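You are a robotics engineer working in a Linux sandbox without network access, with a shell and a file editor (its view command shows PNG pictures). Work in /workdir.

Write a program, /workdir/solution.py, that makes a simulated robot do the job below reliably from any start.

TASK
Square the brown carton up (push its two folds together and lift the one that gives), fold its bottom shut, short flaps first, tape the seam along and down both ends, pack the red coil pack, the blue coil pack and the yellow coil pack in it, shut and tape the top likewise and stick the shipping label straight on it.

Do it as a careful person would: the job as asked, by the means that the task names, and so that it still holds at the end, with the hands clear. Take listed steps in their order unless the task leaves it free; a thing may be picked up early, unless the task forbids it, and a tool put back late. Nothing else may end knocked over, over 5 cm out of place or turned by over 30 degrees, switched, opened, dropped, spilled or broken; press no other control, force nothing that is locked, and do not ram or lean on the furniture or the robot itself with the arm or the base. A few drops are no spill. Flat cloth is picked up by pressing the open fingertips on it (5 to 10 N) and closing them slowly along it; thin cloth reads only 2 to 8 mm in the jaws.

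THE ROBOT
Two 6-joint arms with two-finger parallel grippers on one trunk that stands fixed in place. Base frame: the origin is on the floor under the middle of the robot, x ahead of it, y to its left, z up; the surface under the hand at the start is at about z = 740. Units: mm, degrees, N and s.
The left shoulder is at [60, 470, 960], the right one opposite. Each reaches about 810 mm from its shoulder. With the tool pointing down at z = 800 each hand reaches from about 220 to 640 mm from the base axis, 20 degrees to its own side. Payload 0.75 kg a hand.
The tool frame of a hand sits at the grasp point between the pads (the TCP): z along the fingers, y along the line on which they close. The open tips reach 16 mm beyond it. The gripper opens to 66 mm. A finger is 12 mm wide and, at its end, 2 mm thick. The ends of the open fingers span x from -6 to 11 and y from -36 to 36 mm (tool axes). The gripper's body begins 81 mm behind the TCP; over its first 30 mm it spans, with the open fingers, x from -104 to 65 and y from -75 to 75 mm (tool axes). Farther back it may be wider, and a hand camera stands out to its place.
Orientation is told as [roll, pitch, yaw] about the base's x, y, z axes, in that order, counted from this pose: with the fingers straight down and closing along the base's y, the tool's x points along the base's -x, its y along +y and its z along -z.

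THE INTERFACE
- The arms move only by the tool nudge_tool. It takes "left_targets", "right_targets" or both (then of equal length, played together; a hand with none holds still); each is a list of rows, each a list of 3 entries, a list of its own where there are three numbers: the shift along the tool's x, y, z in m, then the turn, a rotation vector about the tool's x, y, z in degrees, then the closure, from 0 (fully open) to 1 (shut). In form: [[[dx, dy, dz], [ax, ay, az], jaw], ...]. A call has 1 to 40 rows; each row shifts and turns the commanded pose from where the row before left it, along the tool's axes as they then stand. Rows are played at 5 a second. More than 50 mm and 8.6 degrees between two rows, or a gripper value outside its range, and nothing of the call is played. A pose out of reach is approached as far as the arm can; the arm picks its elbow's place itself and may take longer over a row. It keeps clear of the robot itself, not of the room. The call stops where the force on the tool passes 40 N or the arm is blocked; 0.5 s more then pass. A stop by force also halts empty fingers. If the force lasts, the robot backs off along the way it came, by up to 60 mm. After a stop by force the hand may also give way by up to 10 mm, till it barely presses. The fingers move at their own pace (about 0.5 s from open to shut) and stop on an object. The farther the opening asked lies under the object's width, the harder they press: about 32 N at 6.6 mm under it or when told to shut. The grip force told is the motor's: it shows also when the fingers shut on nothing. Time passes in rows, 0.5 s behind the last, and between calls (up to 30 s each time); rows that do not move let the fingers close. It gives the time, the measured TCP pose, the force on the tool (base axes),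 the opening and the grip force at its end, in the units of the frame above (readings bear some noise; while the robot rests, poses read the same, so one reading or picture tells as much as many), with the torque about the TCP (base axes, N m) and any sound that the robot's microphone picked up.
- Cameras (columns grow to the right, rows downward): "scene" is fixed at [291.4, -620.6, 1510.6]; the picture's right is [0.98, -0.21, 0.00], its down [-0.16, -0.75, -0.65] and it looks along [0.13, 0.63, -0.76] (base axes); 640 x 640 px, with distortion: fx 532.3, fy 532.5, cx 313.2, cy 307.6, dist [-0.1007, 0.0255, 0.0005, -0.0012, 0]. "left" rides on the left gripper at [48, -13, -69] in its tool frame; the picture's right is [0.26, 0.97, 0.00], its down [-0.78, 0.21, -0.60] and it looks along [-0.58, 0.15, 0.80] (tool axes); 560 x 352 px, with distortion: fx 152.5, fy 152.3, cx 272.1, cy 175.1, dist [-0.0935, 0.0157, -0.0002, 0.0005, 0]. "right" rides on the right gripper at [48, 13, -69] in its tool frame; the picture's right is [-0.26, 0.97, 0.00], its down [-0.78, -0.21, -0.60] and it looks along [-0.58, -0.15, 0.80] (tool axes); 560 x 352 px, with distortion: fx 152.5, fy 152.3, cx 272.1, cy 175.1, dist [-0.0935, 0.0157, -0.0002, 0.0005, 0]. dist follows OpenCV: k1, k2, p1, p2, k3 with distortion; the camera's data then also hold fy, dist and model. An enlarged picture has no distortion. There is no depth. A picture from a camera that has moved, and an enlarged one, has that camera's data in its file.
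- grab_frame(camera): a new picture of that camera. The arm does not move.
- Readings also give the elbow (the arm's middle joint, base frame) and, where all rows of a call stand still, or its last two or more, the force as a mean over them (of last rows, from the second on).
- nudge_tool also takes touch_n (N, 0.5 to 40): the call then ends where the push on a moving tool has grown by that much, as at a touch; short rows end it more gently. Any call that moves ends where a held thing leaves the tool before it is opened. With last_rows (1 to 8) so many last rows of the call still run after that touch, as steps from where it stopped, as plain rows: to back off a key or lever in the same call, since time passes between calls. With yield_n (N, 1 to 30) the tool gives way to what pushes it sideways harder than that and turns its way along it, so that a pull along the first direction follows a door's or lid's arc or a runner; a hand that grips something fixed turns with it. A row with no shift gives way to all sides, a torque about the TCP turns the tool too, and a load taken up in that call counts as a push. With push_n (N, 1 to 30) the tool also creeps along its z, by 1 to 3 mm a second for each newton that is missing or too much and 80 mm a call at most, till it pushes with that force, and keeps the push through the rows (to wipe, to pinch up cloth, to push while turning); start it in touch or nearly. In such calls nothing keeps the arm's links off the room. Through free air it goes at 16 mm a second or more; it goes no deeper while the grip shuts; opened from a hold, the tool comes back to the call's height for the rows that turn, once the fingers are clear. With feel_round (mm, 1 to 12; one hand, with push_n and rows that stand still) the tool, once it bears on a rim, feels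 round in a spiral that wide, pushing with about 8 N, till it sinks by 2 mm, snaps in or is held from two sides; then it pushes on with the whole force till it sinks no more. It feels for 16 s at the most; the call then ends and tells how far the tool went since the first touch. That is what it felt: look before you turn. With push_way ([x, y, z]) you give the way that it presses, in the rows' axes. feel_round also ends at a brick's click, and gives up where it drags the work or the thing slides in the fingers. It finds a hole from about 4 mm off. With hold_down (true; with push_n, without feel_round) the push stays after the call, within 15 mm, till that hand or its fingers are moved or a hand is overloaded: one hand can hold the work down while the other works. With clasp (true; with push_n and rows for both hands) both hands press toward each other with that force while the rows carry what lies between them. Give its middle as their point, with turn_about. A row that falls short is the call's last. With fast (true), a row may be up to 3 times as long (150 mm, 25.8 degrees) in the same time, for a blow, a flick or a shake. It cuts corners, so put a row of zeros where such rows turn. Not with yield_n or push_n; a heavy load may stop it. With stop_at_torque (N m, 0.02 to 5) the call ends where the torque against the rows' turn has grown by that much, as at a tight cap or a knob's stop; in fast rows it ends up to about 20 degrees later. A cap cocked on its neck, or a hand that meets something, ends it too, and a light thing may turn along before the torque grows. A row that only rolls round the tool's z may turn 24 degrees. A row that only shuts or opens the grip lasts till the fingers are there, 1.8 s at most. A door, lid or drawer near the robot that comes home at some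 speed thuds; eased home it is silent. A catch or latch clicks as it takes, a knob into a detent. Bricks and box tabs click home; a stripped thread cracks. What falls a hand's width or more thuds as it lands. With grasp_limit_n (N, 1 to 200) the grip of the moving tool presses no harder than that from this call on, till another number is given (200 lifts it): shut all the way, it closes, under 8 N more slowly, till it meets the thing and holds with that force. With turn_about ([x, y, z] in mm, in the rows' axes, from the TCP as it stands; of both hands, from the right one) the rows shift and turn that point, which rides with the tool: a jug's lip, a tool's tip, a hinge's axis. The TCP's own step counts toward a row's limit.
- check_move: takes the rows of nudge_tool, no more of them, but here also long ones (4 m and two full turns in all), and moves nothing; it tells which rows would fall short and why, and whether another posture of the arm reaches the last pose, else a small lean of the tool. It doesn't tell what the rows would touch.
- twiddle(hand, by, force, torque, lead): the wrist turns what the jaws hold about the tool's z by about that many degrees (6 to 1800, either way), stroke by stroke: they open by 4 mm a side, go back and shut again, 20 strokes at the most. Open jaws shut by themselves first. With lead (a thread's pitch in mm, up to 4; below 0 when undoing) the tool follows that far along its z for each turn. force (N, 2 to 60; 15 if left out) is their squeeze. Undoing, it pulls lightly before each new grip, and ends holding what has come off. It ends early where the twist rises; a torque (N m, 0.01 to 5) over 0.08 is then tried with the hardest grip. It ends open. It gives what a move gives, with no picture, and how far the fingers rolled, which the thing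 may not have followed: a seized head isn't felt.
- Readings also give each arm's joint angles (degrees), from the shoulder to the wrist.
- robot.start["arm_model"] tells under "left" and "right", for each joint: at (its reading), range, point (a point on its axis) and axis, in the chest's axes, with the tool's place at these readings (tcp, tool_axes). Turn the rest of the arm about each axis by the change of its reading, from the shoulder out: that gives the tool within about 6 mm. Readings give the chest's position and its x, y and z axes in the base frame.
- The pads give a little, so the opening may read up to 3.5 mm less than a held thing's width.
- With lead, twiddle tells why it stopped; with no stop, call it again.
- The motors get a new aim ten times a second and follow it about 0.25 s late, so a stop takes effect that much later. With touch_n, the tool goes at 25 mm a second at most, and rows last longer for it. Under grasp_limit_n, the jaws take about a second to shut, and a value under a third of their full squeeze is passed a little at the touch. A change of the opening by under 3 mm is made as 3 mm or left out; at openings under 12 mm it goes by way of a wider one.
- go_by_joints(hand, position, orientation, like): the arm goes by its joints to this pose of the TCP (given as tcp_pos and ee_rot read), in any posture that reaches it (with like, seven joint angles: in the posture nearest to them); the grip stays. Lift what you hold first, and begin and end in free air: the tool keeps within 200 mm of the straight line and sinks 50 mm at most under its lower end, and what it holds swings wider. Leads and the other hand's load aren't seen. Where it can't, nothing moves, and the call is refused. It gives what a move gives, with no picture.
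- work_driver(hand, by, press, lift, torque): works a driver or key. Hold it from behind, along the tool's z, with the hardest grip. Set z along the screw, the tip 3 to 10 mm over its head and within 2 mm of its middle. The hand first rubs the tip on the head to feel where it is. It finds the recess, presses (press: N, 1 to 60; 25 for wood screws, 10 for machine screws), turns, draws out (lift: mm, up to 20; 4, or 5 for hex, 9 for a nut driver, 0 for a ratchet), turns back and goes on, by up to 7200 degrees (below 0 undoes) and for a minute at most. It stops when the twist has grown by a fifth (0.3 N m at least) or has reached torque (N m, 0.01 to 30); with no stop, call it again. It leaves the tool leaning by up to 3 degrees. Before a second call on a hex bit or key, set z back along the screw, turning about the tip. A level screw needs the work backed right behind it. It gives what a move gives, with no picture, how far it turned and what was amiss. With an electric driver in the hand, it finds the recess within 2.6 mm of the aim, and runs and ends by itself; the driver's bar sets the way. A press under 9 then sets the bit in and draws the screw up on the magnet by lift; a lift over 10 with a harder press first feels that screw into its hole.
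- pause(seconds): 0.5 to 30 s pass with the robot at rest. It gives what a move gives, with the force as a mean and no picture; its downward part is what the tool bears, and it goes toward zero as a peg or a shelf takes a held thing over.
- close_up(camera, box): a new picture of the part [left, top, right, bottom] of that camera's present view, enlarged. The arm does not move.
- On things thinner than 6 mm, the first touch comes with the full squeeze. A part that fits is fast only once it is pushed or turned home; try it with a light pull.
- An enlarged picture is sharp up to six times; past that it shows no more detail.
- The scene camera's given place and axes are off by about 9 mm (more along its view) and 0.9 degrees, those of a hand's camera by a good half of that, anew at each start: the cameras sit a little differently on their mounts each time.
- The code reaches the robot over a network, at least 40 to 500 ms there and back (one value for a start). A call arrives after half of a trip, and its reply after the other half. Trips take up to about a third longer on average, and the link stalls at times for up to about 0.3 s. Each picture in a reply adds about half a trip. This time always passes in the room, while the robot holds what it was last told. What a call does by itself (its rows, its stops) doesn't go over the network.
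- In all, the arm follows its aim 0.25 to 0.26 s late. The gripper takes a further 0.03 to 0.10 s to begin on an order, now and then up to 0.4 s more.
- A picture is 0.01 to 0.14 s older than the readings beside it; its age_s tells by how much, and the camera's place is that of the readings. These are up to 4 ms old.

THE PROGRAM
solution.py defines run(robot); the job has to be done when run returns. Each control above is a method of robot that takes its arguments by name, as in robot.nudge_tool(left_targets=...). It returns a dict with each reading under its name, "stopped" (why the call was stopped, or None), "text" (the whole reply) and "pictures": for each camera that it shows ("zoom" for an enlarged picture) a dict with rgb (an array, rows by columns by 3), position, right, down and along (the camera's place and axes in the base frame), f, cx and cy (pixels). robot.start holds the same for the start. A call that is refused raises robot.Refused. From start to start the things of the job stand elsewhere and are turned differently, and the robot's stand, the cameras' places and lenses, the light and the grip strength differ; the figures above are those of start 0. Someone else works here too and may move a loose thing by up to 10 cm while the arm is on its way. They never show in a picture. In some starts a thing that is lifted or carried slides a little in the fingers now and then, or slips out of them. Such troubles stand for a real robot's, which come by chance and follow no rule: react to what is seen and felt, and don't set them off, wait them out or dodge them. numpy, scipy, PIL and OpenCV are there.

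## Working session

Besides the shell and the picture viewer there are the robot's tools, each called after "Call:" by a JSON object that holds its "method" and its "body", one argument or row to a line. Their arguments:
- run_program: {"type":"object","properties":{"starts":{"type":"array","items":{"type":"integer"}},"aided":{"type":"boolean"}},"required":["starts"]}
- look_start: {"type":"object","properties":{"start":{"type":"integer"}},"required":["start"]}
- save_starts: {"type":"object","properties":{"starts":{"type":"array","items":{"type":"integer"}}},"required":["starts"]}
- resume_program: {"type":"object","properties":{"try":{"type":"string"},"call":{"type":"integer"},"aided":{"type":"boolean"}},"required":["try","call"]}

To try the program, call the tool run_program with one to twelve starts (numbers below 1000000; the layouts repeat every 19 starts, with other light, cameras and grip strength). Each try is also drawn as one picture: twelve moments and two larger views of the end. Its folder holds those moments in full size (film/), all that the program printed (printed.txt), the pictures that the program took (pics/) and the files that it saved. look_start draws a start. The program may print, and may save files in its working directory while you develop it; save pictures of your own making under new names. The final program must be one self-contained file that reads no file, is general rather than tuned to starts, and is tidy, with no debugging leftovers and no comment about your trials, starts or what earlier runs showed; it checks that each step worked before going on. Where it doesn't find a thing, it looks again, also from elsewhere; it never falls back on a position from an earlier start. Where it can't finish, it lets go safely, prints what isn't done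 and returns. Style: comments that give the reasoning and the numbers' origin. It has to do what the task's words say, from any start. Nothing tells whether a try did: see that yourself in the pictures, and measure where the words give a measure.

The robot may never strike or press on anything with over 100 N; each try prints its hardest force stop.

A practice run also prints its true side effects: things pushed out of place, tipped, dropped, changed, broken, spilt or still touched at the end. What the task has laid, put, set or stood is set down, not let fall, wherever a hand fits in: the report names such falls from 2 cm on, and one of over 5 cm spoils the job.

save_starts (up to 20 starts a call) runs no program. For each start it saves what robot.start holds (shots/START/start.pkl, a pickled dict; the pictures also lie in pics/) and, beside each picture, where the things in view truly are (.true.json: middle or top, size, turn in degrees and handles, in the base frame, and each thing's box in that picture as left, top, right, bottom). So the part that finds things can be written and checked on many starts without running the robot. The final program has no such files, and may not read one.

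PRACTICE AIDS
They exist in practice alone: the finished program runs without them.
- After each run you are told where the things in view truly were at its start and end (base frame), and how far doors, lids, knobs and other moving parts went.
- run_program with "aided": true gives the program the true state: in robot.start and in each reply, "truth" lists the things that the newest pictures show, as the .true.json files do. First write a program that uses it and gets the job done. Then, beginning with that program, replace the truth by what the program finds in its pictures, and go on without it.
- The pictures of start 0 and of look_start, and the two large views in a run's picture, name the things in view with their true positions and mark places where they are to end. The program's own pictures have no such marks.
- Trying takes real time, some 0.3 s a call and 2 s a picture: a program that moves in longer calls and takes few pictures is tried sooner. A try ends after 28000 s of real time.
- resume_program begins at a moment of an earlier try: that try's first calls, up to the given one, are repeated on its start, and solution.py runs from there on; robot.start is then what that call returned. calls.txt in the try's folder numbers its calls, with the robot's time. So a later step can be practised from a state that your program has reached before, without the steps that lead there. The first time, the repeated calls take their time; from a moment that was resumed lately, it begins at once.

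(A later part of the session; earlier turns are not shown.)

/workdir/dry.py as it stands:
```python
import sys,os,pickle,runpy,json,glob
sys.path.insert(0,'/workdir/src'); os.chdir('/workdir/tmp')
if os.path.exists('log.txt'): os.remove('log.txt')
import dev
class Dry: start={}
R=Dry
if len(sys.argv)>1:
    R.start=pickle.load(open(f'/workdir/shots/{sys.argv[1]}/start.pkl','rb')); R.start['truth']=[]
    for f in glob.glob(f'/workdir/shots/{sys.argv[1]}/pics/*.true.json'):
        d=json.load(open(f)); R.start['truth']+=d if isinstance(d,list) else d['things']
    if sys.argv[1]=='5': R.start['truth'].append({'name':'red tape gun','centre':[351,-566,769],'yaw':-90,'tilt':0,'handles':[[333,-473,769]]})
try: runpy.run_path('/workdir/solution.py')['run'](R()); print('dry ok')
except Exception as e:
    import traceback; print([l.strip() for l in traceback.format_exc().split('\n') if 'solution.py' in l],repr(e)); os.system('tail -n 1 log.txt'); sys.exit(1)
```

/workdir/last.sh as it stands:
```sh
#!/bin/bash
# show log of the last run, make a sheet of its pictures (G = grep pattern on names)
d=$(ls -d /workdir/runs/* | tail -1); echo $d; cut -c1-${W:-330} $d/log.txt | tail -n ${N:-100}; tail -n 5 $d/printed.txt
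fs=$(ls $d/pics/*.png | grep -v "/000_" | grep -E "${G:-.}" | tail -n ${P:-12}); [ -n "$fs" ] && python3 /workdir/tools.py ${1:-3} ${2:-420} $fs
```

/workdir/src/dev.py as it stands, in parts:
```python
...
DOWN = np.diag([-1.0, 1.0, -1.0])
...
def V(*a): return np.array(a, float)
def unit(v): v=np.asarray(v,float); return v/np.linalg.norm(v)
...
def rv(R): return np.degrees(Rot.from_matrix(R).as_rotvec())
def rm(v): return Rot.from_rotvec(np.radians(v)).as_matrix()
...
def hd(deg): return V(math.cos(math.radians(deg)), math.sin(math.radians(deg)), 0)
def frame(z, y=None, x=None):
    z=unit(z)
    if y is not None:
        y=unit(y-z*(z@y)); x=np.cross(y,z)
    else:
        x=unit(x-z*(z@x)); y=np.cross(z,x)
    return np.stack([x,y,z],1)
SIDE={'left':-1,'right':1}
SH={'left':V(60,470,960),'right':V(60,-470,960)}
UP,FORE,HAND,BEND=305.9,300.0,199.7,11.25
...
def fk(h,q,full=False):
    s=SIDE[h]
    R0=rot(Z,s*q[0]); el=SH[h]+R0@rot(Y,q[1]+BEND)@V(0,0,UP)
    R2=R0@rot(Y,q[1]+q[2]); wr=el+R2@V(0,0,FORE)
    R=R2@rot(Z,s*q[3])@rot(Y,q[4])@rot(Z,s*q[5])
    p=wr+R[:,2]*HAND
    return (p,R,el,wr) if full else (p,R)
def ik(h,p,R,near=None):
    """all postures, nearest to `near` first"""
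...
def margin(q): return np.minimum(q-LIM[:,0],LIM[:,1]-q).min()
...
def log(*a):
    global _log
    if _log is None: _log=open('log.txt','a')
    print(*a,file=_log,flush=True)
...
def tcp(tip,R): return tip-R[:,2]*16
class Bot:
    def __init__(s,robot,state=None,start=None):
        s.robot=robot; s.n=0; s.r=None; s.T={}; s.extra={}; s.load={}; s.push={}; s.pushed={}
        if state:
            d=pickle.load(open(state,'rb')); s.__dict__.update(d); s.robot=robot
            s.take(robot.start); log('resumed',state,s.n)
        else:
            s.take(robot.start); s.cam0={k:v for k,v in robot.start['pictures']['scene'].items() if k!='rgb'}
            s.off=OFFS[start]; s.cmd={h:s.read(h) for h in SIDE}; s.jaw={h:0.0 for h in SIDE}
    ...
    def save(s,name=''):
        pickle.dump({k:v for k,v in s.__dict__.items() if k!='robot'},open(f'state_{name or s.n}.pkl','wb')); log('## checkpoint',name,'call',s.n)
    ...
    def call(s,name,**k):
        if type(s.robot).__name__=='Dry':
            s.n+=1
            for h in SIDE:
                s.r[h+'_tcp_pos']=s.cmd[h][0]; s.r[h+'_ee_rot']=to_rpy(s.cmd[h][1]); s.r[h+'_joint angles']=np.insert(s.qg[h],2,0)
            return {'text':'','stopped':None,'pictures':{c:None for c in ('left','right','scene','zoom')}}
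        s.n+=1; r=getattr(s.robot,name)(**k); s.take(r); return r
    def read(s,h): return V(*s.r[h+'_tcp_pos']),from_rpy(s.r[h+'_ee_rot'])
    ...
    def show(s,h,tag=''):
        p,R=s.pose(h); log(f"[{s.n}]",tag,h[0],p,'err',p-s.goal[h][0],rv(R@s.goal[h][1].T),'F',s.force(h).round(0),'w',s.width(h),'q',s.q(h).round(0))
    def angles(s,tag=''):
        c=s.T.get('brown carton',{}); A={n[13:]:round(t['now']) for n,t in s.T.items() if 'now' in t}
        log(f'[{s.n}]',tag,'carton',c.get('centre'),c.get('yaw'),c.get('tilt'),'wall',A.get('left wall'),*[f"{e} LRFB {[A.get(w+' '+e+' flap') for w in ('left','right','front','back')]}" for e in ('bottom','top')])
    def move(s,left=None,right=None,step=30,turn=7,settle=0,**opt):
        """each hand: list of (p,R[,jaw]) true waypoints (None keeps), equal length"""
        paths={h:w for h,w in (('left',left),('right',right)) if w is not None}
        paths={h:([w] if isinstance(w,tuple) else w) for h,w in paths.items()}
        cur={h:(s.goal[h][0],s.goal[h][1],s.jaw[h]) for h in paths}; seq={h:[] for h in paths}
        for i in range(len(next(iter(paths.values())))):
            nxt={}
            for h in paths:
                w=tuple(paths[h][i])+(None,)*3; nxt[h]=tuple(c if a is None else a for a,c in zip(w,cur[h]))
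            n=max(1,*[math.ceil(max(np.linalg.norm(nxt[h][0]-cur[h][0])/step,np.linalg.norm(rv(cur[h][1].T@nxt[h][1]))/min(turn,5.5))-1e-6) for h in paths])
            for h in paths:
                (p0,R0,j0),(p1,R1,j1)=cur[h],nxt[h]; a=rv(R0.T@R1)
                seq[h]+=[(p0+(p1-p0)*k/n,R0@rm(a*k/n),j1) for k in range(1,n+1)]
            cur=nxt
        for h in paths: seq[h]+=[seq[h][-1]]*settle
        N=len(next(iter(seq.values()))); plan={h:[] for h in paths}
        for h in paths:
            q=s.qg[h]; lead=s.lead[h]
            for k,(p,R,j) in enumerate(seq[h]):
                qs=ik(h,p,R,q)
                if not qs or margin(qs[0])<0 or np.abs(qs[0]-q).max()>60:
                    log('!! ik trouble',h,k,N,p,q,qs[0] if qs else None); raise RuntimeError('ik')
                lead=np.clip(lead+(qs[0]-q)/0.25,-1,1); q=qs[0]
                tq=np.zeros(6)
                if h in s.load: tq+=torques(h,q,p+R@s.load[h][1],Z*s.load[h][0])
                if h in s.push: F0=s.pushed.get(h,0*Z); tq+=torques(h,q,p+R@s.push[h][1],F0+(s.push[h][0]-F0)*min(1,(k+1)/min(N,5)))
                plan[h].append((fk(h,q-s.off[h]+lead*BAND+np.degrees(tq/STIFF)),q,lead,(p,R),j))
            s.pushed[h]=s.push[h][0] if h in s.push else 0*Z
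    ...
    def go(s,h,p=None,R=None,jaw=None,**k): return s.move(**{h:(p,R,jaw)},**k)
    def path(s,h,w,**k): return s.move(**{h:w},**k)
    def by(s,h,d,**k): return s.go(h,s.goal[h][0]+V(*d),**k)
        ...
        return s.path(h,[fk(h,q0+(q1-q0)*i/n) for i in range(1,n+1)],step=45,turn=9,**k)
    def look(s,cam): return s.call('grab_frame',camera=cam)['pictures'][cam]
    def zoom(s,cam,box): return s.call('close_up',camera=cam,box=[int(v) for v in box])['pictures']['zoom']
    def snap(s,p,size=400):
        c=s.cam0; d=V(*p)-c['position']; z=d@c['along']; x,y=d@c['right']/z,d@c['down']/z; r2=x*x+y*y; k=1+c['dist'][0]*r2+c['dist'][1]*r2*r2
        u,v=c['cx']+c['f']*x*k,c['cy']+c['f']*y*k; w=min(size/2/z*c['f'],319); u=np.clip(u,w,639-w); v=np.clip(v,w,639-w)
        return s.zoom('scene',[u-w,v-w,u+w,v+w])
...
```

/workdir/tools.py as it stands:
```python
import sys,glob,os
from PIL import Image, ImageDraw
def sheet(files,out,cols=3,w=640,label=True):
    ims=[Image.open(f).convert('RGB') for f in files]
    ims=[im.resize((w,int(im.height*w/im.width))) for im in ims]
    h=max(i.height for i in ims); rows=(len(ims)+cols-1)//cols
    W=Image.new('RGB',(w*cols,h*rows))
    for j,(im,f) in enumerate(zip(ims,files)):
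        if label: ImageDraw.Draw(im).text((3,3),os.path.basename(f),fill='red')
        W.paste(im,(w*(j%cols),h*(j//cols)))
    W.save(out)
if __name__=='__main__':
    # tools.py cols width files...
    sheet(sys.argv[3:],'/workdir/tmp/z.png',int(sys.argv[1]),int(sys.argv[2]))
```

```bash
cd /workdir
cat > solution.py <<'EOF'
import sys; sys.path.insert(0,'/workdir/src')
from dev import *
def hook(P,d,lean):
    R=frame(-Z*math.cos(math.radians(lean))+d*math.sin(math.radians(lean)),x=-d)
    return P+R[:,0]*6-R[:,2]*16,R
def run(robot):
    b=Bot(robot,'/workdir/runs/027_start5/state_110.pkl')
    c=b.T['brown carton']; e=hd(c['yaw']); O=V(*c['centre']); O[2]=740; A=O-110*e; B=O+110*e+4*Z
    def d(t): return e*math.cos(math.radians(t))+Z*math.sin(math.radians(t))
    def arc(t,r=150,o=0): return hook(B+r*d(t)+e*o,-e,np.interp(t,[20,70,85,140],[33,8,0,-25]))
    def swing(a0,a1,N):
        b.push['right']=(-d((a0+a1)/2)*N,V(-6,0,16)); w=[arc(t) for t in np.linspace(a0,a1,5)]
        b.move(right=w,step=6); b.show('right'); b.angles(f'aim {a1}')
    for i in range(2): b.call('pause',seconds=30); b.angles('held'); b.show('right')
    del b.push['right']; b.path('right',[arc(t) for t in range(105,69,-5)],step=6); b.angles(); b.show('right')
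    b.path('right',[arc(t) for t in range(65,39,-5)],step=6); b.angles('released')
    swing(45,70,6); swing(74,110,5); swing(114,130,4); swing(134,145,3); b.snap(O+Z*60,550)
    del b.push['right']; b.path('right',[arc(t) for t in range(140,69,-5)],step=6); b.angles(); b.show('right')
    b.by('right',e*70+Z*10); b.angles('released')
EOF
python3 dry.py
```

```text
dry ok
```

Call:
{"method": "resume_program", "body": {
  "try": "027_start5",
  "call": 15,
  "aided": true
}}

```text
start 5: the program ran to its end; ended at 125 s after 12 calls; force stops 0; side effects: none; picture: runs/028_start5/film.png
truly, at the start (base frame, mm): brown carton middle [412.0, -144.0, 742.0], turned -83.0 degrees; red coil pack middle [423.0, 302.0, 766.0], turned -88.0 degrees; brown carton inside top [368.0, -150.0, 819.0], turned -83.0 degrees; blue coil pack middle [425.0, 214.0, 766.0], turned -90.0 degrees; yellow coil pack middle [426.0, 126.0, 766.0], turned -87.0 degrees; shipping label middle [619.0, -307.0, 815.0], turned -84.0 degrees; grey pack tray middle [425.0, 214.0, 747.0], turned -89.0 degrees; brown carton front bottom flap middle [324.0, -156.0, 742.0], turned to 0.0 degrees (shut 90.0, open 0.0); brown carton left bottom flap middle [324.0, -121.0, 749.0], turned to 0.0 degrees (shut 90.0, open 0.0); brown carton left wall middle [408.0, -110.0, 749.0], turned to 2.0 degrees (shut 90.0, open 0.0); brown carton back bottom flap middle [344.0, -305.0, 751.0], turned to 0.2 degrees (shut 90.0, open 0.0); brown carton back wall middle [432.0, -293.0, 751.0], turned to 178.0 degrees (shut 90.0, open 0.0); blue work shirt middle [625.0, 288.0, 784.0], its own corners (two of the hem, then the upper outer ends) [[533.0, 280.0, 743.0], [636.0, 306.0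, 742.0], [545.0, 164.0, 752.0], [558.0, 347.0, 741.0]], the middle of its top edge [734.0, 257.0, 745.0], 12% lying open; brown carton right wall middle [436.0, -328.0, 744.0], turned to 2.0 degrees (shut 90.0, open 0.0); brown carton left top flap middle [492.0, -99.0, 749.0], turned to 0.0 degrees (shut 90.0, open 0.0); brown carton front top flap middle [501.0, -133.0, 742.0], turned to 0.0 degrees (shut 90.0, open 0.0)
truly, at the end (base frame, mm): brown carton middle [421.0, -114.0, 742.0], turned -84.0 degrees; red coil pack middle [423.0, 302.0, 766.0], turned -88.0 degrees; brown carton inside top [376.0, -119.0, 818.0], turned -84.0 degrees; blue coil pack middle [425.0, 214.0, 766.0], turned -90.0 degrees; yellow coil pack middle [426.0, 126.0, 766.0], turned -87.0 degrees; shipping label middle [619.0, -307.0, 815.0], turned -84.0 degrees; brown carton right wall middle [433.0, -228.0, 819.0], turned to 87.4 degrees (shut 90.0, open 0.0); brown carton left wall middle [409.0, -6.0, 819.0], turned to 87.4 degrees (shut 90.0, open 0.0); brown carton right bottom flap middle [348.0, -237.0, 818.0], turned to 0.0 degrees (shut 90.0, open 0.0); brown carton left bottom flap middle [325.0, -15.0, 819.0], turned to -0.0 degrees (shut 90.0, open 0.0); brown carton right top flap middle [517.0, -219.0, 818.0], turned to 0.6 degrees (shut 90.0, open 0.0); brown carton left top flap middle [494.0, 3.0, 819.0], turned to -0.0 degrees (shut 90.0, open 0.0); grey pack tray middle [425.0, 214.0, 747.0], turned -89.0 degrees; brown carton back wall middle [421.0, -120.0, 895.0], turned to 92.6 degrees (shut 90.0, open 0.0); label feeder middle [644.0, -305.0, 777.0], turned -84.0 degrees; brown carton back bottom flap middle [333.0, -130.0, 895.0], turned to 0.3 degrees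 (shut 90.0, open 0.0)
truly, parts that move: brown carton front bottom flap turns from 90 (shut) to 0 (open) degrees: 0 at the start, 0 to 0.1 on the way, 0.1 at the end; brown carton left bottom flap turns from 90 (shut) to 0 (open) degrees: 0 at the start, 0 to 0 on the way, -0 at the end; brown carton left wall turns from 90 (shut) to 0 (open) degrees: 2 at the start, 2 to 135 on the way, 87.4 at the end; brown carton back bottom flap turns from 90 (shut) to 0 (open) degrees: 0.2 at the start, 0.2 to 0.3 on the way, 0.3 at the end; brown carton back wall turns from 90 (shut) to 0 (open) degrees: 178 at the start, 45 to 178 on the way, 92.6 at the end; brown carton right wall turns from 90 (shut) to 0 (open) degrees: 2 at the start, 2 to 135 on the way, 87.4 at the end; brown carton left top flap turns from 90 (shut) to 0 (open) degrees: 0 at the start, 0 to 0 on the way, -0 at the end; brown carton front top flap turns from 90 (shut) to 0 (open) degrees: 0 at the start, 0 to 0.6 on the way, 0.6 at the end
```

```bash
cd /workdir; W=150 ./last.sh 2 560
```

```text
/workdir/runs/028_start5
resumed /workdir/runs/027_start5/state_110.pkl 15
[16] held carton [418.0, -137.0, 742.0] -83.0 0 wall 110 bottom LRFB [0, 0, 0, 0] top LRFB [0, 0, 1, 0]
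[16]  r [ 418.4 -196.4  900.2] err [-3.   5.7 -1.6] [-0.1  0.2 -0.1] F [-3.  1. 17.] w 65.5 q [ 41.  28.  83.  -9.  77. -52.]
[17] held carton [419.0, -138.0, 742.0] -83.0 0 wall 110 bottom LRFB [0, 0, 0, 0] top LRFB [0, 0, 1, 0]
[17]  r [ 418.6 -196.1  899.7] err [-2.8  6.  -2.1] [-0.1  0.2 -0.1] F [-3.  3. 17.] w 65.5 q [ 41.  28.  82.  -9.  77. -52.]
[18]  carton [420.0, -138.0, 742.0] -83.0 0 wall 70 bottom LRFB [0, 0, 0, 0] top LRFB [0, 0, 1, 0]
[18]  r [ 434.6 -303.6  898.7] err [-1.1  0.9 -1.2] [0.1 0.6 0.1] F [13.  5. -1.] w 66.0 q [ 20.  15. 102.   9.  62. -80.]
[19] released carton [419.0, -138.0, 742.0] -83.0 0 wall 61 bottom LRFB [0, 0, 0, 0] top LRFB [0, 1, 1, 0]
[20]  r [ 428.7 -303.9  885.4] err [ -7.    0.6 -14.6] [ 0.   2.2 -0.4] F [-3. -2. -6.] w 66.0 q [ 20.  17. 103.  10.  61. -80.]
[20] aim 70 carton [420.0, -138.0, 742.0] -83.0 0 wall 72 bottom LRFB [0, 0, 0, 0] top LRFB [0, 1, 1, 0]
[21]  r [ 418.6 -199.3  885.7] err [ -5.8  -2.2 -16.1] [-1.4  1.8 -0.1] F [-12. -10.   2.] w 66.0 q [ 41.  30.  82.  -9.  77. -52.]
[21] aim 110 carton [420.0, -136.0, 742.0] -82.0 0 wall 112 bottom LRFB [0, 0, 0, 0] top LRFB [0, 1, 1, 0]
[22]  r [ 417.8 -156.4  862. ] err [ -1.7  -6.9 -14. ] [-1.9  1.  -0.2] F [-11. -15.   1.] w 66.0 q [ 48.  41.  68. -16.  87. -45.]
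[22] aim 130 carton [423.0, -134.0, 742.0] -82.0 0 wall 131 bottom LRFB [0, 0, 0, 0] top LRFB [0, 1, 1, 0]
[23]  r [ 420.8 -133.7  850.3] err [  4.3 -11.9   3.2] [-1.9  0.4  0.1] F [-16. -24.  16.] w 66.0 q [ 50.  49.  57. -18.  94. -44.]
[23] aim 145 carton [422.0, -117.0, 742.0] -83.0 0 wall 135 bottom LRFB [0, 0, 0, 0] top LRFB [0, 1, 1, 0]
[26]  carton [421.0, -114.0, 742.0] -84.0 0 wall 87 bottom LRFB [0, 0, 0, 0] top LRFB [0, 1, 1, 0]
[26]  r [ 433.6 -303.4  898.5] err [-2.1  1.1 -1.5] [ 0.3  0.5 -0.1] F [14.  5. -2.] w 66.0 q [ 20.  15. 102.   9.  61. -80.]
[27] released carton [421.0, -114.0, 742.0] -84.0 0 wall 87 bottom LRFB [0, 0, 0, 0] top LRFB [0, 1, 1, 0]
```

```bash
cd /workdir
cat > src/steps.py <<'EOF'
from dev import *
def sin(a): return math.sin(math.radians(a))
def cos(a): return math.cos(math.radians(a))
def hook(P,d,lean,down=-Z):
    R=frame(down*cos(lean)+d*sin(lean),x=-d*cos(lean)+down*sin(lean))
    return P+R[:,0]*6-R[:,2]*16,R
def stick(P,d,lean,x):
    R=frame(-Z*cos(lean)+d*sin(lean),x=x); return P-R[:,2]*16-R[:,0]*2.5,R
TIP=V(0,0,16)
def carton(b,fresh=True):
    """centre M and axes [e,n,bottom] from truth"""
    if type(b.robot).__name__=='Dry': return b.extra['pose']
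    T={t['name'][13:]:V(*t['centre']) for t in b.call('grab_frame',camera='scene')['truth'] if t['name'].startswith('brown carton')}
    model={'':V(0,-77,0),'left wall':V(-112,0,0),'right wall':V(112,0,0),'back wall':V(0,77,0),'inside top':V(0,0,44.5)}
    k=[n for n in model if n in T]; A=np.array([model[n] for n in k]); B=np.array([T[n] for n in k])
    R=Rot.align_vectors(B-B.mean(0),A-A.mean(0))[0].as_matrix(); M=B.mean(0)-R@A.mean(0)
    log('carton',M,'e',R[:,0].round(2)*100,'bottom',R[:,2].round(2)*100,len(k),'res',np.abs(A@R.T+M-B).max().round(1)); b.extra['pose']=(M,R); return M,R
def square(b):
    c=b.T['brown carton']; e=hd(c['yaw']); O=V(*c['centre']); O[2]=740
    A=O-110*e; C=O+260*e
    L=lambda s,z=0,t=16: hook(A+e*s+Z*(z+17*sin(t)),e,t); R=lambda s,z=0: hook(C-e*s+Z*(z+9),-e,33)
    b.move(left=L(-12,60),right=R(-12,60))
    b.move(left=L(-8,-2),right=R(-8,-3),step=10)
    b.move(left=L(6,-2),right=R(8,-3),step=3)
    b.push['right']=(-e*12,V(-6,0,16)); b.go('right',settle=3)
    c=b.T['brown carton']; e=hd(c['yaw']); O=V(*c['centre']); O[2]=740; A=O-110*e; B=O+110*e+4*Z
    def d(t): return e*cos(t)+Z*sin(t)
    def arc(t): return hook(B+150*d(t),-e,np.interp(t,[20,70,85,140],[33,8,0,-25]))
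    def swing(a0,a1,N,left=None,T=0):
        m=(a0+a1)/2; b.push['right']=(-d(m)*N+d(m+90)*T,V(-6,0,16)); w=[arc(t) for t in np.linspace(a0,a1,5)]
        b.move(right=w,left=None if left is None else [L(2,0,t) for t in np.linspace(*left,5)],step=6); b.angles(f'aim {a1}')
    swing(4,12,16); swing(14,30,10); swing(34,50,8,(16,30)); swing(54,72,8)
    b.path('left',[(b.goal['left'][0]-e*25+Z*30,None),(b.goal['left'][0]-e*145+Z*190,None)])
    swing(74,90,6); swing(94,110,5); swing(114,126,4,T=3); swing(128,136,3,T=5)
    b.call('pause',seconds=10); b.angles('held')
    del b.push['right']; b.path('right',[arc(t) for t in range(130,84,-5)],step=8)
    b.by('right',e*50+Z*20); b.angles('released')
    b.extra['pose']=(O+79*Z,np.stack([e,Z,np.cross(e,Z)],1))
def tumble(b,M,K,M1,K1,beta=58,off=(38,12),F=8):
    """carton at M with axes K goes to M1,K1"""
    a=K.T@Z; c=K1.T@Z; up=unit(a+c)
    P=V(0,np.sign(up[1])*off[0],np.sign(up[2])*off[1])
    def hands(M,K,gap=0): return {h:hook(M+K@(P+X*s*(114+gap)),-s*K[:,0],beta,-K@up) for h,s in SIDE.items()}
    def moves(poses,**k):
        b.move(**{h:[hands(*p)[h] for p in poses] for h in SIDE},**k)
    moves([(M+Z*70,K,40)]); moves([(M,K,25),(M,K,0)],step=10)
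    def squeeze(K):
        for h,s in SIDE.items(): b.push[h]=(-s*K[:,0]*F,V(-6,0,16))
    squeeze(K); moves([(M,K,0)],settle=4); b.show('left'); b.show('right')
    top=V(0,0,940); w=rv(K1@K.T); poses=[(V(*M[:2],max(M[2]+40,900)),K)]
    for t in np.linspace(0,1,7)[1:]: poses.append((V(*(M+(M1-M)*t)[:2],940 if t<1 else M1[2]+40),rm(w*t)@K))
    squeeze((K+K1)/2); moves(poses,step=20); squeeze(K1); moves([(M1-Z*3,K1)],step=6,settle=1); b.show('left'); b.show('right')
    b.push.clear(); moves([(M1,K1,20),(M1+Z*40,K1,50)],step=8); b.extra['pose']=(M1,K1)
def short_flaps(b,M,K,up,most=135,r=38):
    e=K[:,0]; f=np.cross(Z,e)
    def at(a,r,gap=0):
        return {h:stick(M+Z*47+s*e*110+r*(Z*cos(a)-s*e*sin(a))+(6+gap)*(s*e*cos(a)+Z*sin(a)),-s*e,35,-f)+(1,) for h,s in SIDE.items()}
    def moves(poses,**k): b.move(**{h:[at(*p)[h] for p in poses] for h in SIDE},**k)
    moves([(0,90,50),(0,r+15,15)])
    for a0,a1,F in ((0,45,5),(50,90,8),(95,most,9)):
        for h,s in SIDE.items(): b.push[h]=((-s*e*cos(a1)-Z*sin(a1))*F,TIP)
        moves([(a,r+15*max(0,1-a/90)) for a in np.linspace(a0,a1,6)],step=8); b.angles(f'short {a1}')
    b.show('left'); b.show('right')
    b.call('pause',seconds=8); b.angles('held'); b.push.clear()
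    moves([(90,r),(60,r+10),(30,r+30,30)],step=12); b.angles('let go')
def long_flaps(b,M,K,r=50):
    e=K[:,0]; f=np.cross(Z,e)
    def at(a,gap=0,z=0):
        return {h:stick(M+Z*(51+z)+s*e*25+s*f*75+r*(Z*cos(a)-s*f*sin(a))+(4+8.5*cos(a)+gap)*(s*f*cos(a)+Z*sin(a)),-s*e,35,-f)+(1,) for h,s in SIDE.items()}
    def moves(poses,**k): b.move(**{h:[at(*p)[h] for p in poses] for h in SIDE},**k)
    b.move(**{h:(b.goal[h][0]+Z*(M[2]+170-b.goal[h][0][2]),None) for h in SIDE})
    moves([(0,18,60),(0,18)])
    for a0,a1,F in ((0,40,6),(45,90,11)):
        for h,s in SIDE.items(): b.push[h]=((-s*f*cos(a1)-Z*sin(a1))*F,TIP)
        moves([(a,) for a in np.linspace(a0,a1,6)],step=8); b.angles(f'long {a1}')
    b.show('left'); b.show('right')
    b.call('pause',seconds=10); b.angles('held'); b.snap(M,500); b.push.clear()
    moves([(70,),(45,),(35,10,40)],step=10); b.angles('let go')
EOF
cat > solution.py <<'EOF'
import sys; sys.path.insert(0,'/workdir/src')
from steps import *
def run(robot):
    b=Bot(robot,start=5)
    square(b); b.save('sq')
    M,K=carton(b); e=hd(-90)
    tumble(b,M,K,V(380,-110,866),np.stack([e,np.cross(Z,e),Z],1)); b.angles(); b.snap(M,600)
    M,K=carton(b); b.save('stand')
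    short_flaps(b,M,K,1); b.snap(M+Z*50,500); M,K=carton(b); b.save('short')
    long_flaps(b,M,K); b.snap(M+Z*50,500); M,K=carton(b); b.save('long')
EOF
python3 dry.py 5
```

```text
!! ik trouble left 10 14 [377.5  44.4 933.7] [  49.3   13.9  115.4  117.2   10.6 -163.9] [ 50.1  15.1 116.1 -41.1 -13.   -7.3]
["try: runpy.run_path('/workdir/solution.py')['run'](R()); print('dry ok')", 'File "/workdir/solution.py", line 7, in run'] RuntimeError('ik')
```

```bash
cd /workdir; python3 - <<'EOF'
s=open('src/dev.py').read()
s=s.replace("    def look(s,cam)","""    def travel(s,left=None,right=None,above=0,**k):
        \"\"\"free move to the first pose of each list, in the posture that suits the rest\"\"\"
        W={h:([w] if isinstance(w,tuple) else w) for h,w in (('left',left),('right',right)) if w is not None}; Q={}
        for h,w in W.items():
            c=[(follow(h,q,w)-np.abs(q-s.qg[h]).sum()/100,q) for q in ik(h,*w[0][:2])]
            if not c or max(a for a,_ in c)<-8: log('!! no posture',h,[(round(a),q) for a,q in c]); raise RuntimeError('posture')
            Q[h]=max(c,key=lambda a:a[0])[1]
        n=int(max(np.abs(Q[h]-s.qg[h]).sum()/9 for h in W))+2; out={}
        for h,w in W.items():
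            q0=s.qg[h]; w0,w1=fk(h,q0,1)[3],fk(h,Q[h],1)[3]; rows=[]
            l0,l1=(min(above,lowest(*fk(h,q))) for q in (q0,Q[h]))
            for t in np.linspace(0,1,n+1)[1:]:
                q=q0+(Q[h]-q0)*t; wr=w0+(w1-w0)*t; need=min(above,l0+t*600,l1+(1-t)*600)
                for _ in range(6):
                    a=ik(h,wr-Z*HAND,DOWN)
                    if not a: wr=SH[h]+(wr-SH[h])*.98; continue
                    q[:3]=a[0][:3]; wr=wr+Z*max(0,need-lowest(*fk(h,q)))
                rows.append(fk(h,q)+((w[0][2] if len(w[0])>2 else None),q))
            out[h]=rows
        r=s.move(**out,step=45,turn=9,**k)
        for h in W:
            if np.abs(s.q(h)-Q[h]).max()>25 and type(s.robot).__name__!='Dry': log('!! posture differs',h,s.q(h),Q[h])
        return r
    def look(s,cam)""")
s=s.replace("class Bot:","""BODY=np.array([[-6,36,16],[-6,-36,16],[11,36,16],[11,-36,16],[25,75,-81],[25,-75,-81],[-25,75,-81],[-25,-75,-81],[65,0,-60],[-104,0,-81],[-130,0,-110],[-130,0,-160]],float)
def lowest(p,R): return p[2]+(BODY@R[2]).min()
def follow(h,q,w):
    \"\"\"worst margin (deg) along a path begun in posture q\"\"\"
    worst=min(margin(q),30)
    for a,c in zip(w,w[1:]):
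        r=rv(a[1].T@c[1]); n=int(max(np.linalg.norm(c[0]-a[0])/25,np.linalg.norm(r)/5))+1
        for t in np.linspace(0,1,n+1)[1:]:
            qs=ik(h,a[0]+(c[0]-a[0])*t,a[1]@rm(r*t),q)
            if not qs: return -99
            worst=min(worst,margin(qs[0]),35-np.abs(qs[0]-q).max()); q=qs[0]
    return worst
class Bot:""")
s=s.replace("""                w=tuple(paths[h][i])+(None,)*3; nxt[h]=tuple(c if a is None else a for a,c in zip(w,cur[h]))
""","""                w=tuple(paths[h][i])+(None,)*3; nxt[h]=tuple(c if a is None else a for a,c in zip(w,cur[h])); hint[h]=w[3]
""").replace("            nxt={}\n","            nxt={}; hint={}\n")
s=s.replace("seq[h]+=[(p0+(p1-p0)*k/n,R0@rm(a*k/n),j1) for k in range(1,n+1)]","""
                if hint[h] is None: seq[h]+=[(p0+(p1-p0)*k/n,R0@rm(a*k/n),j1,None) for k in range(1,n+1)]
                else:
                    q0=seq[h][-1][3] if seq[h] else s.qg[h]; seq[h]+=[fk(h,q)+(j1,q) for q in np.linspace(q0,hint[h],n+1)[1:]]""".lstrip())
s=s.replace("for k,(p,R,j) in enumerate(seq[h]):\n                qs=ik(h,p,R,q)","for k,(p,R,j,qh) in enumerate(seq[h]):\n                qs=ik(h,p,R,q) if qh is None else [qh]")
open('src/dev.py','w').write(s)
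s=open('src/steps.py').read()
s=s.replace("""    moves([(M+Z*70,K,40)]); moves([(M,K,25),(M,K,0)],step=10)
""","""    w=rv(K1@K.T); poses=[(V(*M[:2],max(M[2]+40,900)),K)]
    for t in np.linspace(0,1,7)[1:]: poses.append((V(*(M+(M1-M)*t)[:2],940 if t<1 else M1[2]+40),rm(w*t)@K))
    b.travel(**{h:[hands(*p)[h]+(0,) for p in [(M+Z*40,K,50),(M,K)]+poses+[(M1,K1),(M1+Z*40,K1,50)]] for h in SIDE},above=880)
    moves([(M,K,25),(M,K,0)],step=10)
""").replace("""    top=V(0,0,940); w=rv(K1@K.T); poses=[(V(*M[:2],max(M[2]+40,900)),K)]
    for t in np.linspace(0,1,7)[1:]: poses.append((V(*(M+(M1-M)*t)[:2],940 if t<1 else M1[2]+40),rm(w*t)@K))
""","")
s=s.replace("    moves([(0,90,50),(0,r+15,15)])","    b.travel(**{h:[at(*p)[h] for p in [(0,90,70),(0,r+15,15),(45,r),(most,r)]] for h in SIDE},above=900); moves([(0,r+15,15)])")
s=s.replace("b.by('right',e*50+Z*20); b.angles('released')","b.by('right',e*90+Z*20); b.angles('released')")
open('src/steps.py','w').write(s)
EOF
python3 dry.py 5
```

```text
dry ok
```

Call:
{"method": "run_program", "body": {
  "starts": [5],
  "aided": true
}}

```text
start 5: the program crashed; ended at 49 s after 17 calls; force stops 0; side effects: none; picture: runs/029_start5/film.png
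truly, at the start (base frame, mm): brown carton middle [412.0, -144.0, 742.0], turned -83.0 degrees; red coil pack middle [423.0, 302.0, 766.0], turned -88.0 degrees; brown carton inside top [368.0, -150.0, 819.0], turned -83.0 degrees; blue coil pack middle [425.0, 214.0, 766.0], turned -90.0 degrees; yellow coil pack middle [426.0, 126.0, 766.0], turned -87.0 degrees; shipping label middle [619.0, -307.0, 815.0], turned -84.0 degrees; grey pack tray middle [425.0, 214.0, 747.0], turned -89.0 degrees; brown carton front bottom flap middle [324.0, -156.0, 742.0], turned to 0.0 degrees (shut 90.0, open 0.0); brown carton left bottom flap middle [324.0, -121.0, 749.0], turned to 0.0 degrees (shut 90.0, open 0.0); brown carton left wall middle [408.0, -110.0, 749.0], turned to 2.0 degrees (shut 90.0, open 0.0); brown carton back bottom flap middle [344.0, -305.0, 751.0], turned to 0.2 degrees (shut 90.0, open 0.0); brown carton back wall middle [432.0, -293.0, 751.0], turned to 178.0 degrees (shut 90.0, open 0.0); blue work shirt middle [625.0, 288.0, 784.0], its own corners (two of the hem, then the upper outer ends) [[533.0, 280.0, 743.0], [636.0, 306.0, 742.0], [545.0, 164.0, 752.0], [558.0, 347.0, 741.0]], the middle of its top edge [734.0, 257.0, 745.0], 12% lying open; brown carton right wall middle [436.0, -328.0, 744.0], turned to 2.0 degrees (shut 90.0, open 0.0); brown carton left top flap middle [492.0, -99.0, 749.0], turned to 0.0 degrees (shut 90.0, open 0.0); brown carton front top flap middle [501.0, -133.0, 742.0], turned to 0.0 degrees (shut 90.0, open 0.0)
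truly, at the end (base frame, mm): brown carton middle [419.0, -143.0, 742.0], turned -84.0 degrees; red coil pack middle [423.0, 302.0, 766.0], turned -88.0 degrees; brown carton inside top [375.0, -148.0, 818.0], turned -84.0 degrees; blue coil pack middle [425.0, 214.0, 766.0], turned -90.0 degrees; yellow coil pack middle [426.0, 126.0, 766.0], turned -87.0 degrees; shipping label middle [619.0, -307.0, 815.0], turned -84.0 degrees; brown carton right wall middle [432.0, -260.0, 818.0], turned to 85.6 degrees (shut 90.0, open 0.0); brown carton right bottom flap middle [347.0, -269.0, 818.0], turned to -0.0 degrees (shut 90.0, open 0.0); brown carton right top flap middle [516.0, -251.0, 818.0], turned to -0.0 degrees (shut 90.0, open 0.0); brown carton back wall middle [421.0, -154.0, 895.0], turned to 94.4 degrees (shut 90.0, open 0.0); brown carton left wall middle [408.0, -37.0, 819.0], turned to 85.6 degrees (shut 90.0, open 0.0); brown carton back bottom flap middle [332.0, -164.0, 895.0], turned to 0.3 degrees (shut 90.0, open 0.0); brown carton left bottom flap middle [324.0, -46.0, 819.0], turned to -0.0 degrees (shut 90.0, open 0.0); brown carton back top flap middle [509.0, -145.0, 895.0], turned to 0.0 degrees (shut 90.0, open 0.0); brown carton left top flap middle [493.0, -29.0, 819.0], turned to -0.0 degrees (shut 90.0, open 0.0); grey pack tray middle [425.0, 214.0, 747.0], turned -89.0 degrees
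truly, parts that move: brown carton front bottom flap turns from 90 (shut) to 0 (open) degrees: 0 at the start, 0 to 0.1 on the way, 0.1 at the end; brown carton left bottom flap turns from 90 (shut) to 0 (open) degrees: 0 at the start, 0 to 0 on the way, -0 at the end; brown carton left wall turns from 90 (shut) to 0 (open) degrees: 2 at the start, 2 to 135.1 on the way, 85.6 at the end; brown carton back bottom flap turns from 90 (shut) to 0 (open) degrees: 0.2 at the start, 0.2 to 0.3 on the way, 0.3 at the end; brown carton back wall turns from 90 (shut) to 0 (open) degrees: 178 at the start, 45 to 178 on the way, 94.4 at the end; brown carton right wall turns from 90 (shut) to 0 (open) degrees: 2 at the start, 2 to 135.1 on the way, 85.6 at the end; brown carton left top flap turns from 90 (shut) to 0 (open) degrees: 0 at the start, 0 to 0 on the way, -0 at the end; brown carton front top flap turns from 90 (shut) to 0 (open) degrees: 0 at the start, 0 to 0.6 on the way, 0.6 at the end
Traceback (most recent call last):
  File "solution.py", line 6, in run
    M,K=carton(b); e=hd(-90)
        ~~~~~~^^^
  File "/workdir/src/steps.py", line 13, in carton
    T={t['name'][13:]:V(*t['centre']) for t in b.call('grab_frame',camera='scene')['truth'] if t['name'].startswith('brown carton')}
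                         ~^^^^^^^^^^
KeyError: 'centre'
```

```bash
cd /workdir; W=170 G=zoom ./last.sh 2 500
```

```text
/workdir/runs/029_start5
[5] aim 12 carton [417.0, -139.0, 742.0] -84.0 0 wall 9 bottom LRFB [0, None, 0, 0] top LRFB [0, 0, 0, 0]
[6] aim 30 carton [417.0, -140.0, 742.0] -84.0 0 wall 27 bottom LRFB [0, None, 0, 0] top LRFB [0, 0, 0, 0]
[7] aim 50 carton [416.0, -138.0, 743.0] -84.0 1 wall 46 bottom LRFB [0, None, 0, 0] top LRFB [0, 0, 0, 0]
[8] aim 72 carton [417.0, -138.0, 744.0] -84.0 1 wall 68 bottom LRFB [0, None, 0, 0] top LRFB [0, 0, 0, 0]
[10] aim 90 carton [417.0, -137.0, 742.0] -84.0 0 wall 86 bottom LRFB [0, None, 0, 0] top LRFB [0, 0, 0, 0]
[11] aim 110 carton [417.0, -137.0, 742.0] -83.0 0 wall 109 bottom LRFB [0, None, 0, 0] top LRFB [0, 0, 0, 0]
[12] aim 126 carton [417.0, -137.0, 742.0] -83.0 0 wall 127 bottom LRFB [0, None, 0, 0] top LRFB [0, 0, 0, 0]
[13] aim 136 carton [417.0, -145.0, 742.0] -84.0 0 wall 135 bottom LRFB [0, None, 0, 0] top LRFB [0, 0, 1, 0]
[14] held carton [419.0, -143.0, 742.0] -84.0 0 wall 135 bottom LRFB [0, None, 0, 0] top LRFB [0, 0, 1, 0]
[16] released carton [419.0, -143.0, 742.0] -84.0 0 wall 86 bottom LRFB [0, None, 0, 0] top LRFB [0, 0, 1, 0]
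## checkpoint sq call 16
        ~~~~~~^^^
  File "/workdir/src/steps.py", line 13, in carton
    T={t['name'][13:]:V(*t['centre']) for t in b.call('grab_frame',camera='scene')['truth'] if t['name'].startswith('brown carton')}
                         ~^^^^^^^^^^
KeyError: 'centre'
```

View /workdir/tmp/z.png

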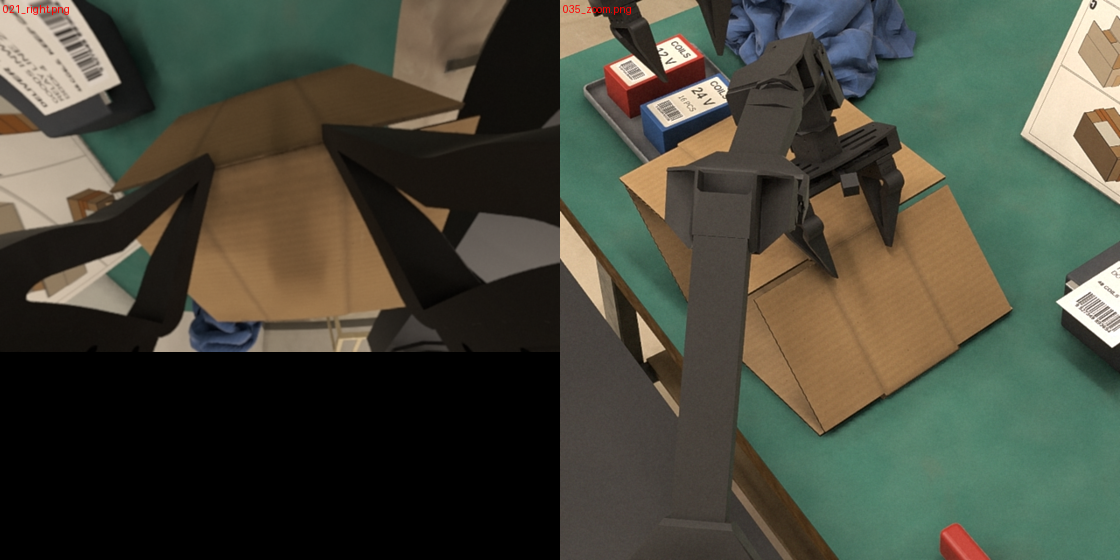

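```bash
cd /workdir; sed -i "s/V(\*t\['centre'\]) for t in b.call/V(*t.get('centre',t.get('top'))) for t in b.call/; s/'inside top':V(0,0,44.5)/'inside':V(0,0,44.5)/" src/steps.py; cat > solution.py <<'EOF'
import sys; sys.path.insert(0,'/workdir/src')
from steps import *
def run(robot):
    b=Bot(robot,'/workdir/runs/029_start5/state_sq.pkl')
    M,K=carton(b); e=hd(-90)
    tumble(b,M,K,V(380,-110,866),np.stack([e,np.cross(Z,e),Z],1)); b.angles(); b.snap(M,600)
    M,K=carton(b); b.save('stand')
    short_flaps(b,M,K,1); b.snap(M+Z*50,500); M,K=carton(b); b.save('short')
    long_flaps(b,M,K); b.snap(M+Z*50,500); M,K=carton(b); b.save('long')
EOF
python3 dry.py
```

```text
dry ok
```

Call:
{"method": "resume_program", "body": {
  "try": "029_start5",
  "call": 16,
  "aided": true
}}

```text
start 5: the program crashed; ended at 90 s after 16 calls; force stops 3, the hardest at 46 N; side effects: none; picture: runs/030_start5/film.png
truly, at the start (base frame, mm): brown carton middle [412.0, -144.0, 742.0], turned -83.0 degrees; red coil pack middle [423.0, 302.0, 766.0], turned -88.0 degrees; brown carton inside top [368.0, -150.0, 819.0], turned -83.0 degrees; blue coil pack middle [425.0, 214.0, 766.0], turned -90.0 degrees; yellow coil pack middle [426.0, 126.0, 766.0], turned -87.0 degrees; shipping label middle [619.0, -307.0, 815.0], turned -84.0 degrees; grey pack tray middle [425.0, 214.0, 747.0], turned -89.0 degrees; brown carton front bottom flap middle [324.0, -156.0, 742.0], turned to 0.0 degrees (shut 90.0, open 0.0); brown carton left bottom flap middle [324.0, -121.0, 749.0], turned to 0.0 degrees (shut 90.0, open 0.0); brown carton left wall middle [408.0, -110.0, 749.0], turned to 2.0 degrees (shut 90.0, open 0.0); brown carton back bottom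 flap middle [344.0, -305.0, 751.0], turned to 0.2 degrees (shut 90.0, open 0.0); brown carton back wall middle [432.0, -293.0, 751.0], turned to 178.0 degrees (shut 90.0, open 0.0); blue work shirt middle [625.0, 288.0, 784.0], its own corners (two of the hem, then the upper outer ends) [[533.0, 280.0, 743.0], [636.0, 306.0, 742.0], [545.0, 164.0, 752.0], [558.0, 347.0, 741.0]], the middle of its top edge [734.0, 257.0, 745.0], 12% lying open; brown carton right wall middle [436.0, -328.0, 744.0], turned to 2.0 degrees (shut 90.0, open 0.0); brown carton left top flap middle [492.0, -99.0, 749.0], turned to 0.0 degrees (shut 90.0, open 0.0); brown carton front top flap middle [501.0, -133.0, 742.0], turned to 0.0 degrees (shut 90.0, open 0.0)
truly, at the end (base frame, mm): brown carton middle [413.0, -140.0, 742.0], turned -86.0 degrees; red coil pack middle [423.0, 302.0, 766.0], turned -88.0 degrees; brown carton inside top [369.0, -144.0, 818.0], turned -86.0 degrees; blue coil pack middle [425.0, 214.0, 766.0], turned -90.0 degrees; yellow coil pack middle [426.0, 126.0, 766.0], turned -87.0 degrees; shipping label middle [619.0, -307.0, 815.0], turned -84.0 degrees; brown carton back wall middle [418.0, -199.0, 884.0], turned to 113.1 degrees (shut 90.0, open 0.0); brown carton left wall middle [407.0, -58.0, 813.0], turned to 66.9 degrees (shut 90.0, open 0.0); brown carton back top flap middle [506.0, -192.0, 884.0], turned to 0.0 degrees (shut 90.0, open 0.0); brown carton right wall middle [424.0, -281.0, 812.0], turned to 66.9 degrees (shut 90.0, open 0.0); brown carton back bottom flap middle [329.0, -206.0, 883.0], turned to 0.3 degrees (shut 90.0, open 0.0); brown carton left top flap middle [492.0, -52.0, 813.0], turned to -0.0 degrees (shut 90.0, open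 0.0); brown carton left bottom flap middle [322.0, -65.0, 813.0], turned to -0.0 degrees (shut 90.0, open 0.0); brown carton right top flap middle [509.0, -274.0, 812.0], turned to 0.0 degrees (shut 90.0, open 0.0); brown carton right bottom flap middle [339.0, -287.0, 812.0], turned to -0.0 degrees (shut 90.0, open 0.0); brown carton front top flap middle [502.0, -133.0, 742.0], turned to 0.7 degrees (shut 90.0, open 0.0)
truly, parts that move: brown carton front bottom flap turns from 90 (shut) to 0 (open) degrees: 0 at the start, 0 to 0.2 on the way, 0.2 at the end; brown carton left bottom flap turns from 90 (shut) to 0 (open) degrees: 0 at the start, 0 to 0 on the way, -0 at the end; brown carton left wall turns from 90 (shut) to 0 (open) degrees: 2 at the start, 2 to 135.1 on the way, 66.9 at the end; brown carton back bottom flap turns from 90 (shut) to 0 (open) degrees: 0.2 at the start, 0.2 to 0.3 on the way, 0.3 at the end; brown carton back wall turns from 90 (shut) to 0 (open) degrees: 178 at the start, 45 to 178 on the way, 113.1 at the end; brown carton right wall turns from 90 (shut) to 0 (open) degrees: 2 at the start, 2 to 135.1 on the way, 66.9 at the end; brown carton left top flap turns from 90 (shut) to 0 (open) degrees: 0 at the start, 0 to 0 on the way, -0 at the end; brown carton front top flap turns from 90 (shut) to 0 (open) degrees: 0 at the start, 0 to 0.7 on the way, 0.7 at the end
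Traceback (most recent call last):
  File "solution.py", line 8, in run
    short_flaps(b,M,K,1); b.snap(M+Z*50,500); M,K=carton(b); b.save('short')
    ~~~~~~~~~~~^^^^^^^^^
  File "/workdir/src/steps.py", line 63, in short_flaps
    moves([(a,r+15*max(0,1-a/90)) for a in np.linspace(a0,a1,6)],step=8); b.angles(f'short {a1}')
    ~~~~~^^^^^^^^^^^^^^^^^^^^^^^^^^^^^^^^^^^^^^^^^^^^^^^^^^^^^^^^^^^^^^^
  File "/workdir/src/steps.py", line 59, in moves
    def moves(poses,**k): b.move(**{h:[at(*p)[h] for p in poses] for h in SIDE},**k)
                          ~~~~~~^^^^^^^^^^^^^^^^^^^^^^^^^^^^^^^^^^^^^^^^^^^^^^^^^^^^
  File "/workdir/src/dev.py", line 145, in move
    r=s.call('nudge_tool',**args)
  File "/workdir/src/dev.py", line 95, in call
    s.n+=1; r=getattr(s.robot,name)(**k); s.take(r); return r
              ~~~~~~~~~~~~~~~~~~~~~^^^^^
Refused: row 1 steps farther than a row can; nothing moved
```

```bash
cd /workdir; W=170 G=zoom ./last.sh 2 500
```

```text
/workdir/runs/030_start5
resumed /workdir/runs/029_start5/state_sq.pkl 16
carton [ 419.9 -147.5  818.4] e [ 10. -99.  -3.] bottom [-99. -10.   0.] 5 res 4.5
[21]  l [392.9 -21.7 861.5] err [ 0.2 -1.8 -0.7] [ 0.5 -0.3 -0.4] F [-9. 17.  4.] w 66.0 q [ 54.  35. 106. -14. -27. -41.]
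[21]  r [ 417.5 -278.3  852.6] err [-1.3  1.7 -2.9] [ 0.4  0.6 -0.3] F [ 6. -8. -6.] w 66.0 q [  3.  27. 131. -79. -63. -25.]
[23] note: stopped in row 8 (right hand): the force on the tool passed its limit at 40 N (the readings are from after the stop); the commanded pose is now the measured on
[23]  l [416.9  13.  886.6] err [0. 0. 0.] [0. 0. 0.] F [-2.  0. -1.] w 66.0 q [  34.   48.   74. -103.  -71.  112.]
[23]  r [ 427.1 -222.7  932. ] err [0. 0. 0.] [0. 0. 0.] F [-4. -1.  2.] w 65.0 q [   9.   32.   97. -112.  -87.   91.]
[24] note: stopped in row 9 (right hand): the force on the tool passed its limit at 46 N (the readings are from after the stop); the commanded pose is now the measured on
[24]  carton [414.0, -141.0, 746.0] -86.0 5 wall 82 bottom LRFB [0, 0, 0, 0] top LRFB [0, 0, 1, 0]
carton [ 413.3 -149.3  818.2] e [   6. -100.   -5.] bottom [-100.   -6.   -0.] 5 res 9.2
## checkpoint stand call 26
[30] short 45 carton [413.0, -140.0, 742.0] -86.0 0 wall 75 bottom LRFB [0, 0, 0, 0] top LRFB [0, 0, 1, 0]
[31] note: stopped in row 6 (right hand): the force on the tool passed its limit at 44 N (the readings are from after the stop); the commanded pose is now the measured on
[31] short 90 carton [413.0, -140.0, 742.0] -86.0 0 wall 67 bottom LRFB [0, 0, 0, 0] top LRFB [0, 0, 1, 0]
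           ~~~~~~~~~~~~^^
Refused: row 1 steps farther than a row can; nothing moved
```

View /workdir/tmp/z.png

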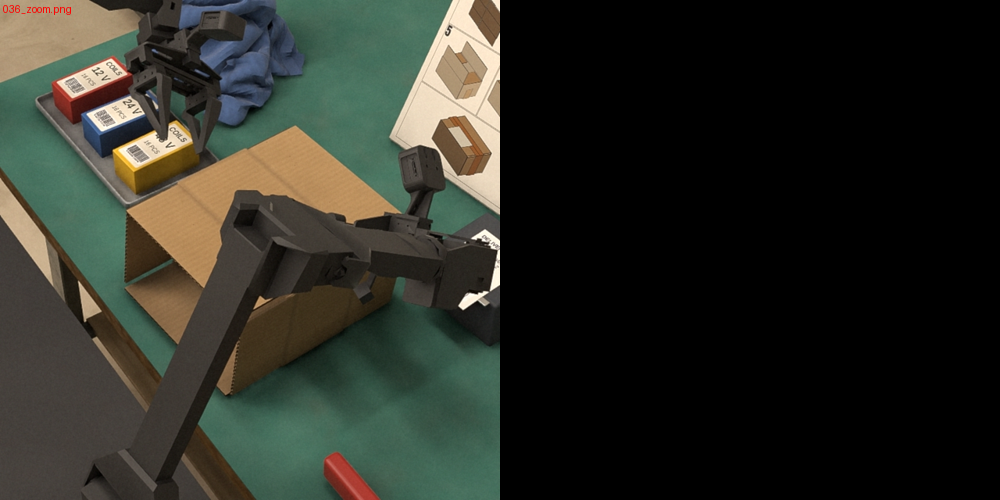

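```bash
cd /workdir; ls runs/030_start5/film; sed -n 15,27p runs/030_start5/calls.txt | cut -c1-150; python3 tools.py 3 500 $(ls runs/030_start5/film/*.png | sed -n 5,10p)
```

```text
00_0s.png
01_6s.png
02_17s.png
03_22s.png
04_30s.png
05_48s.png
06_49s.png
07_63s.png
08_68s.png
09_73s.png
10_88s.png
11_90s.png
15 47.0 s nudge_tool
16 48.4 s nudge_tool
17 48.6 s grab_frame
18 57.3 s nudge_tool
19 58.3 s nudge_tool
20 60.8 s nudge_tool
21 62.7 s nudge_tool
22 67.9 s nudge_tool
23 70.1 s nudge_tool
24 72.3 s nudge_tool
25 72.4 s close_up
26 72.6 s grab_frame
27 81.3 s nudge_tool
```

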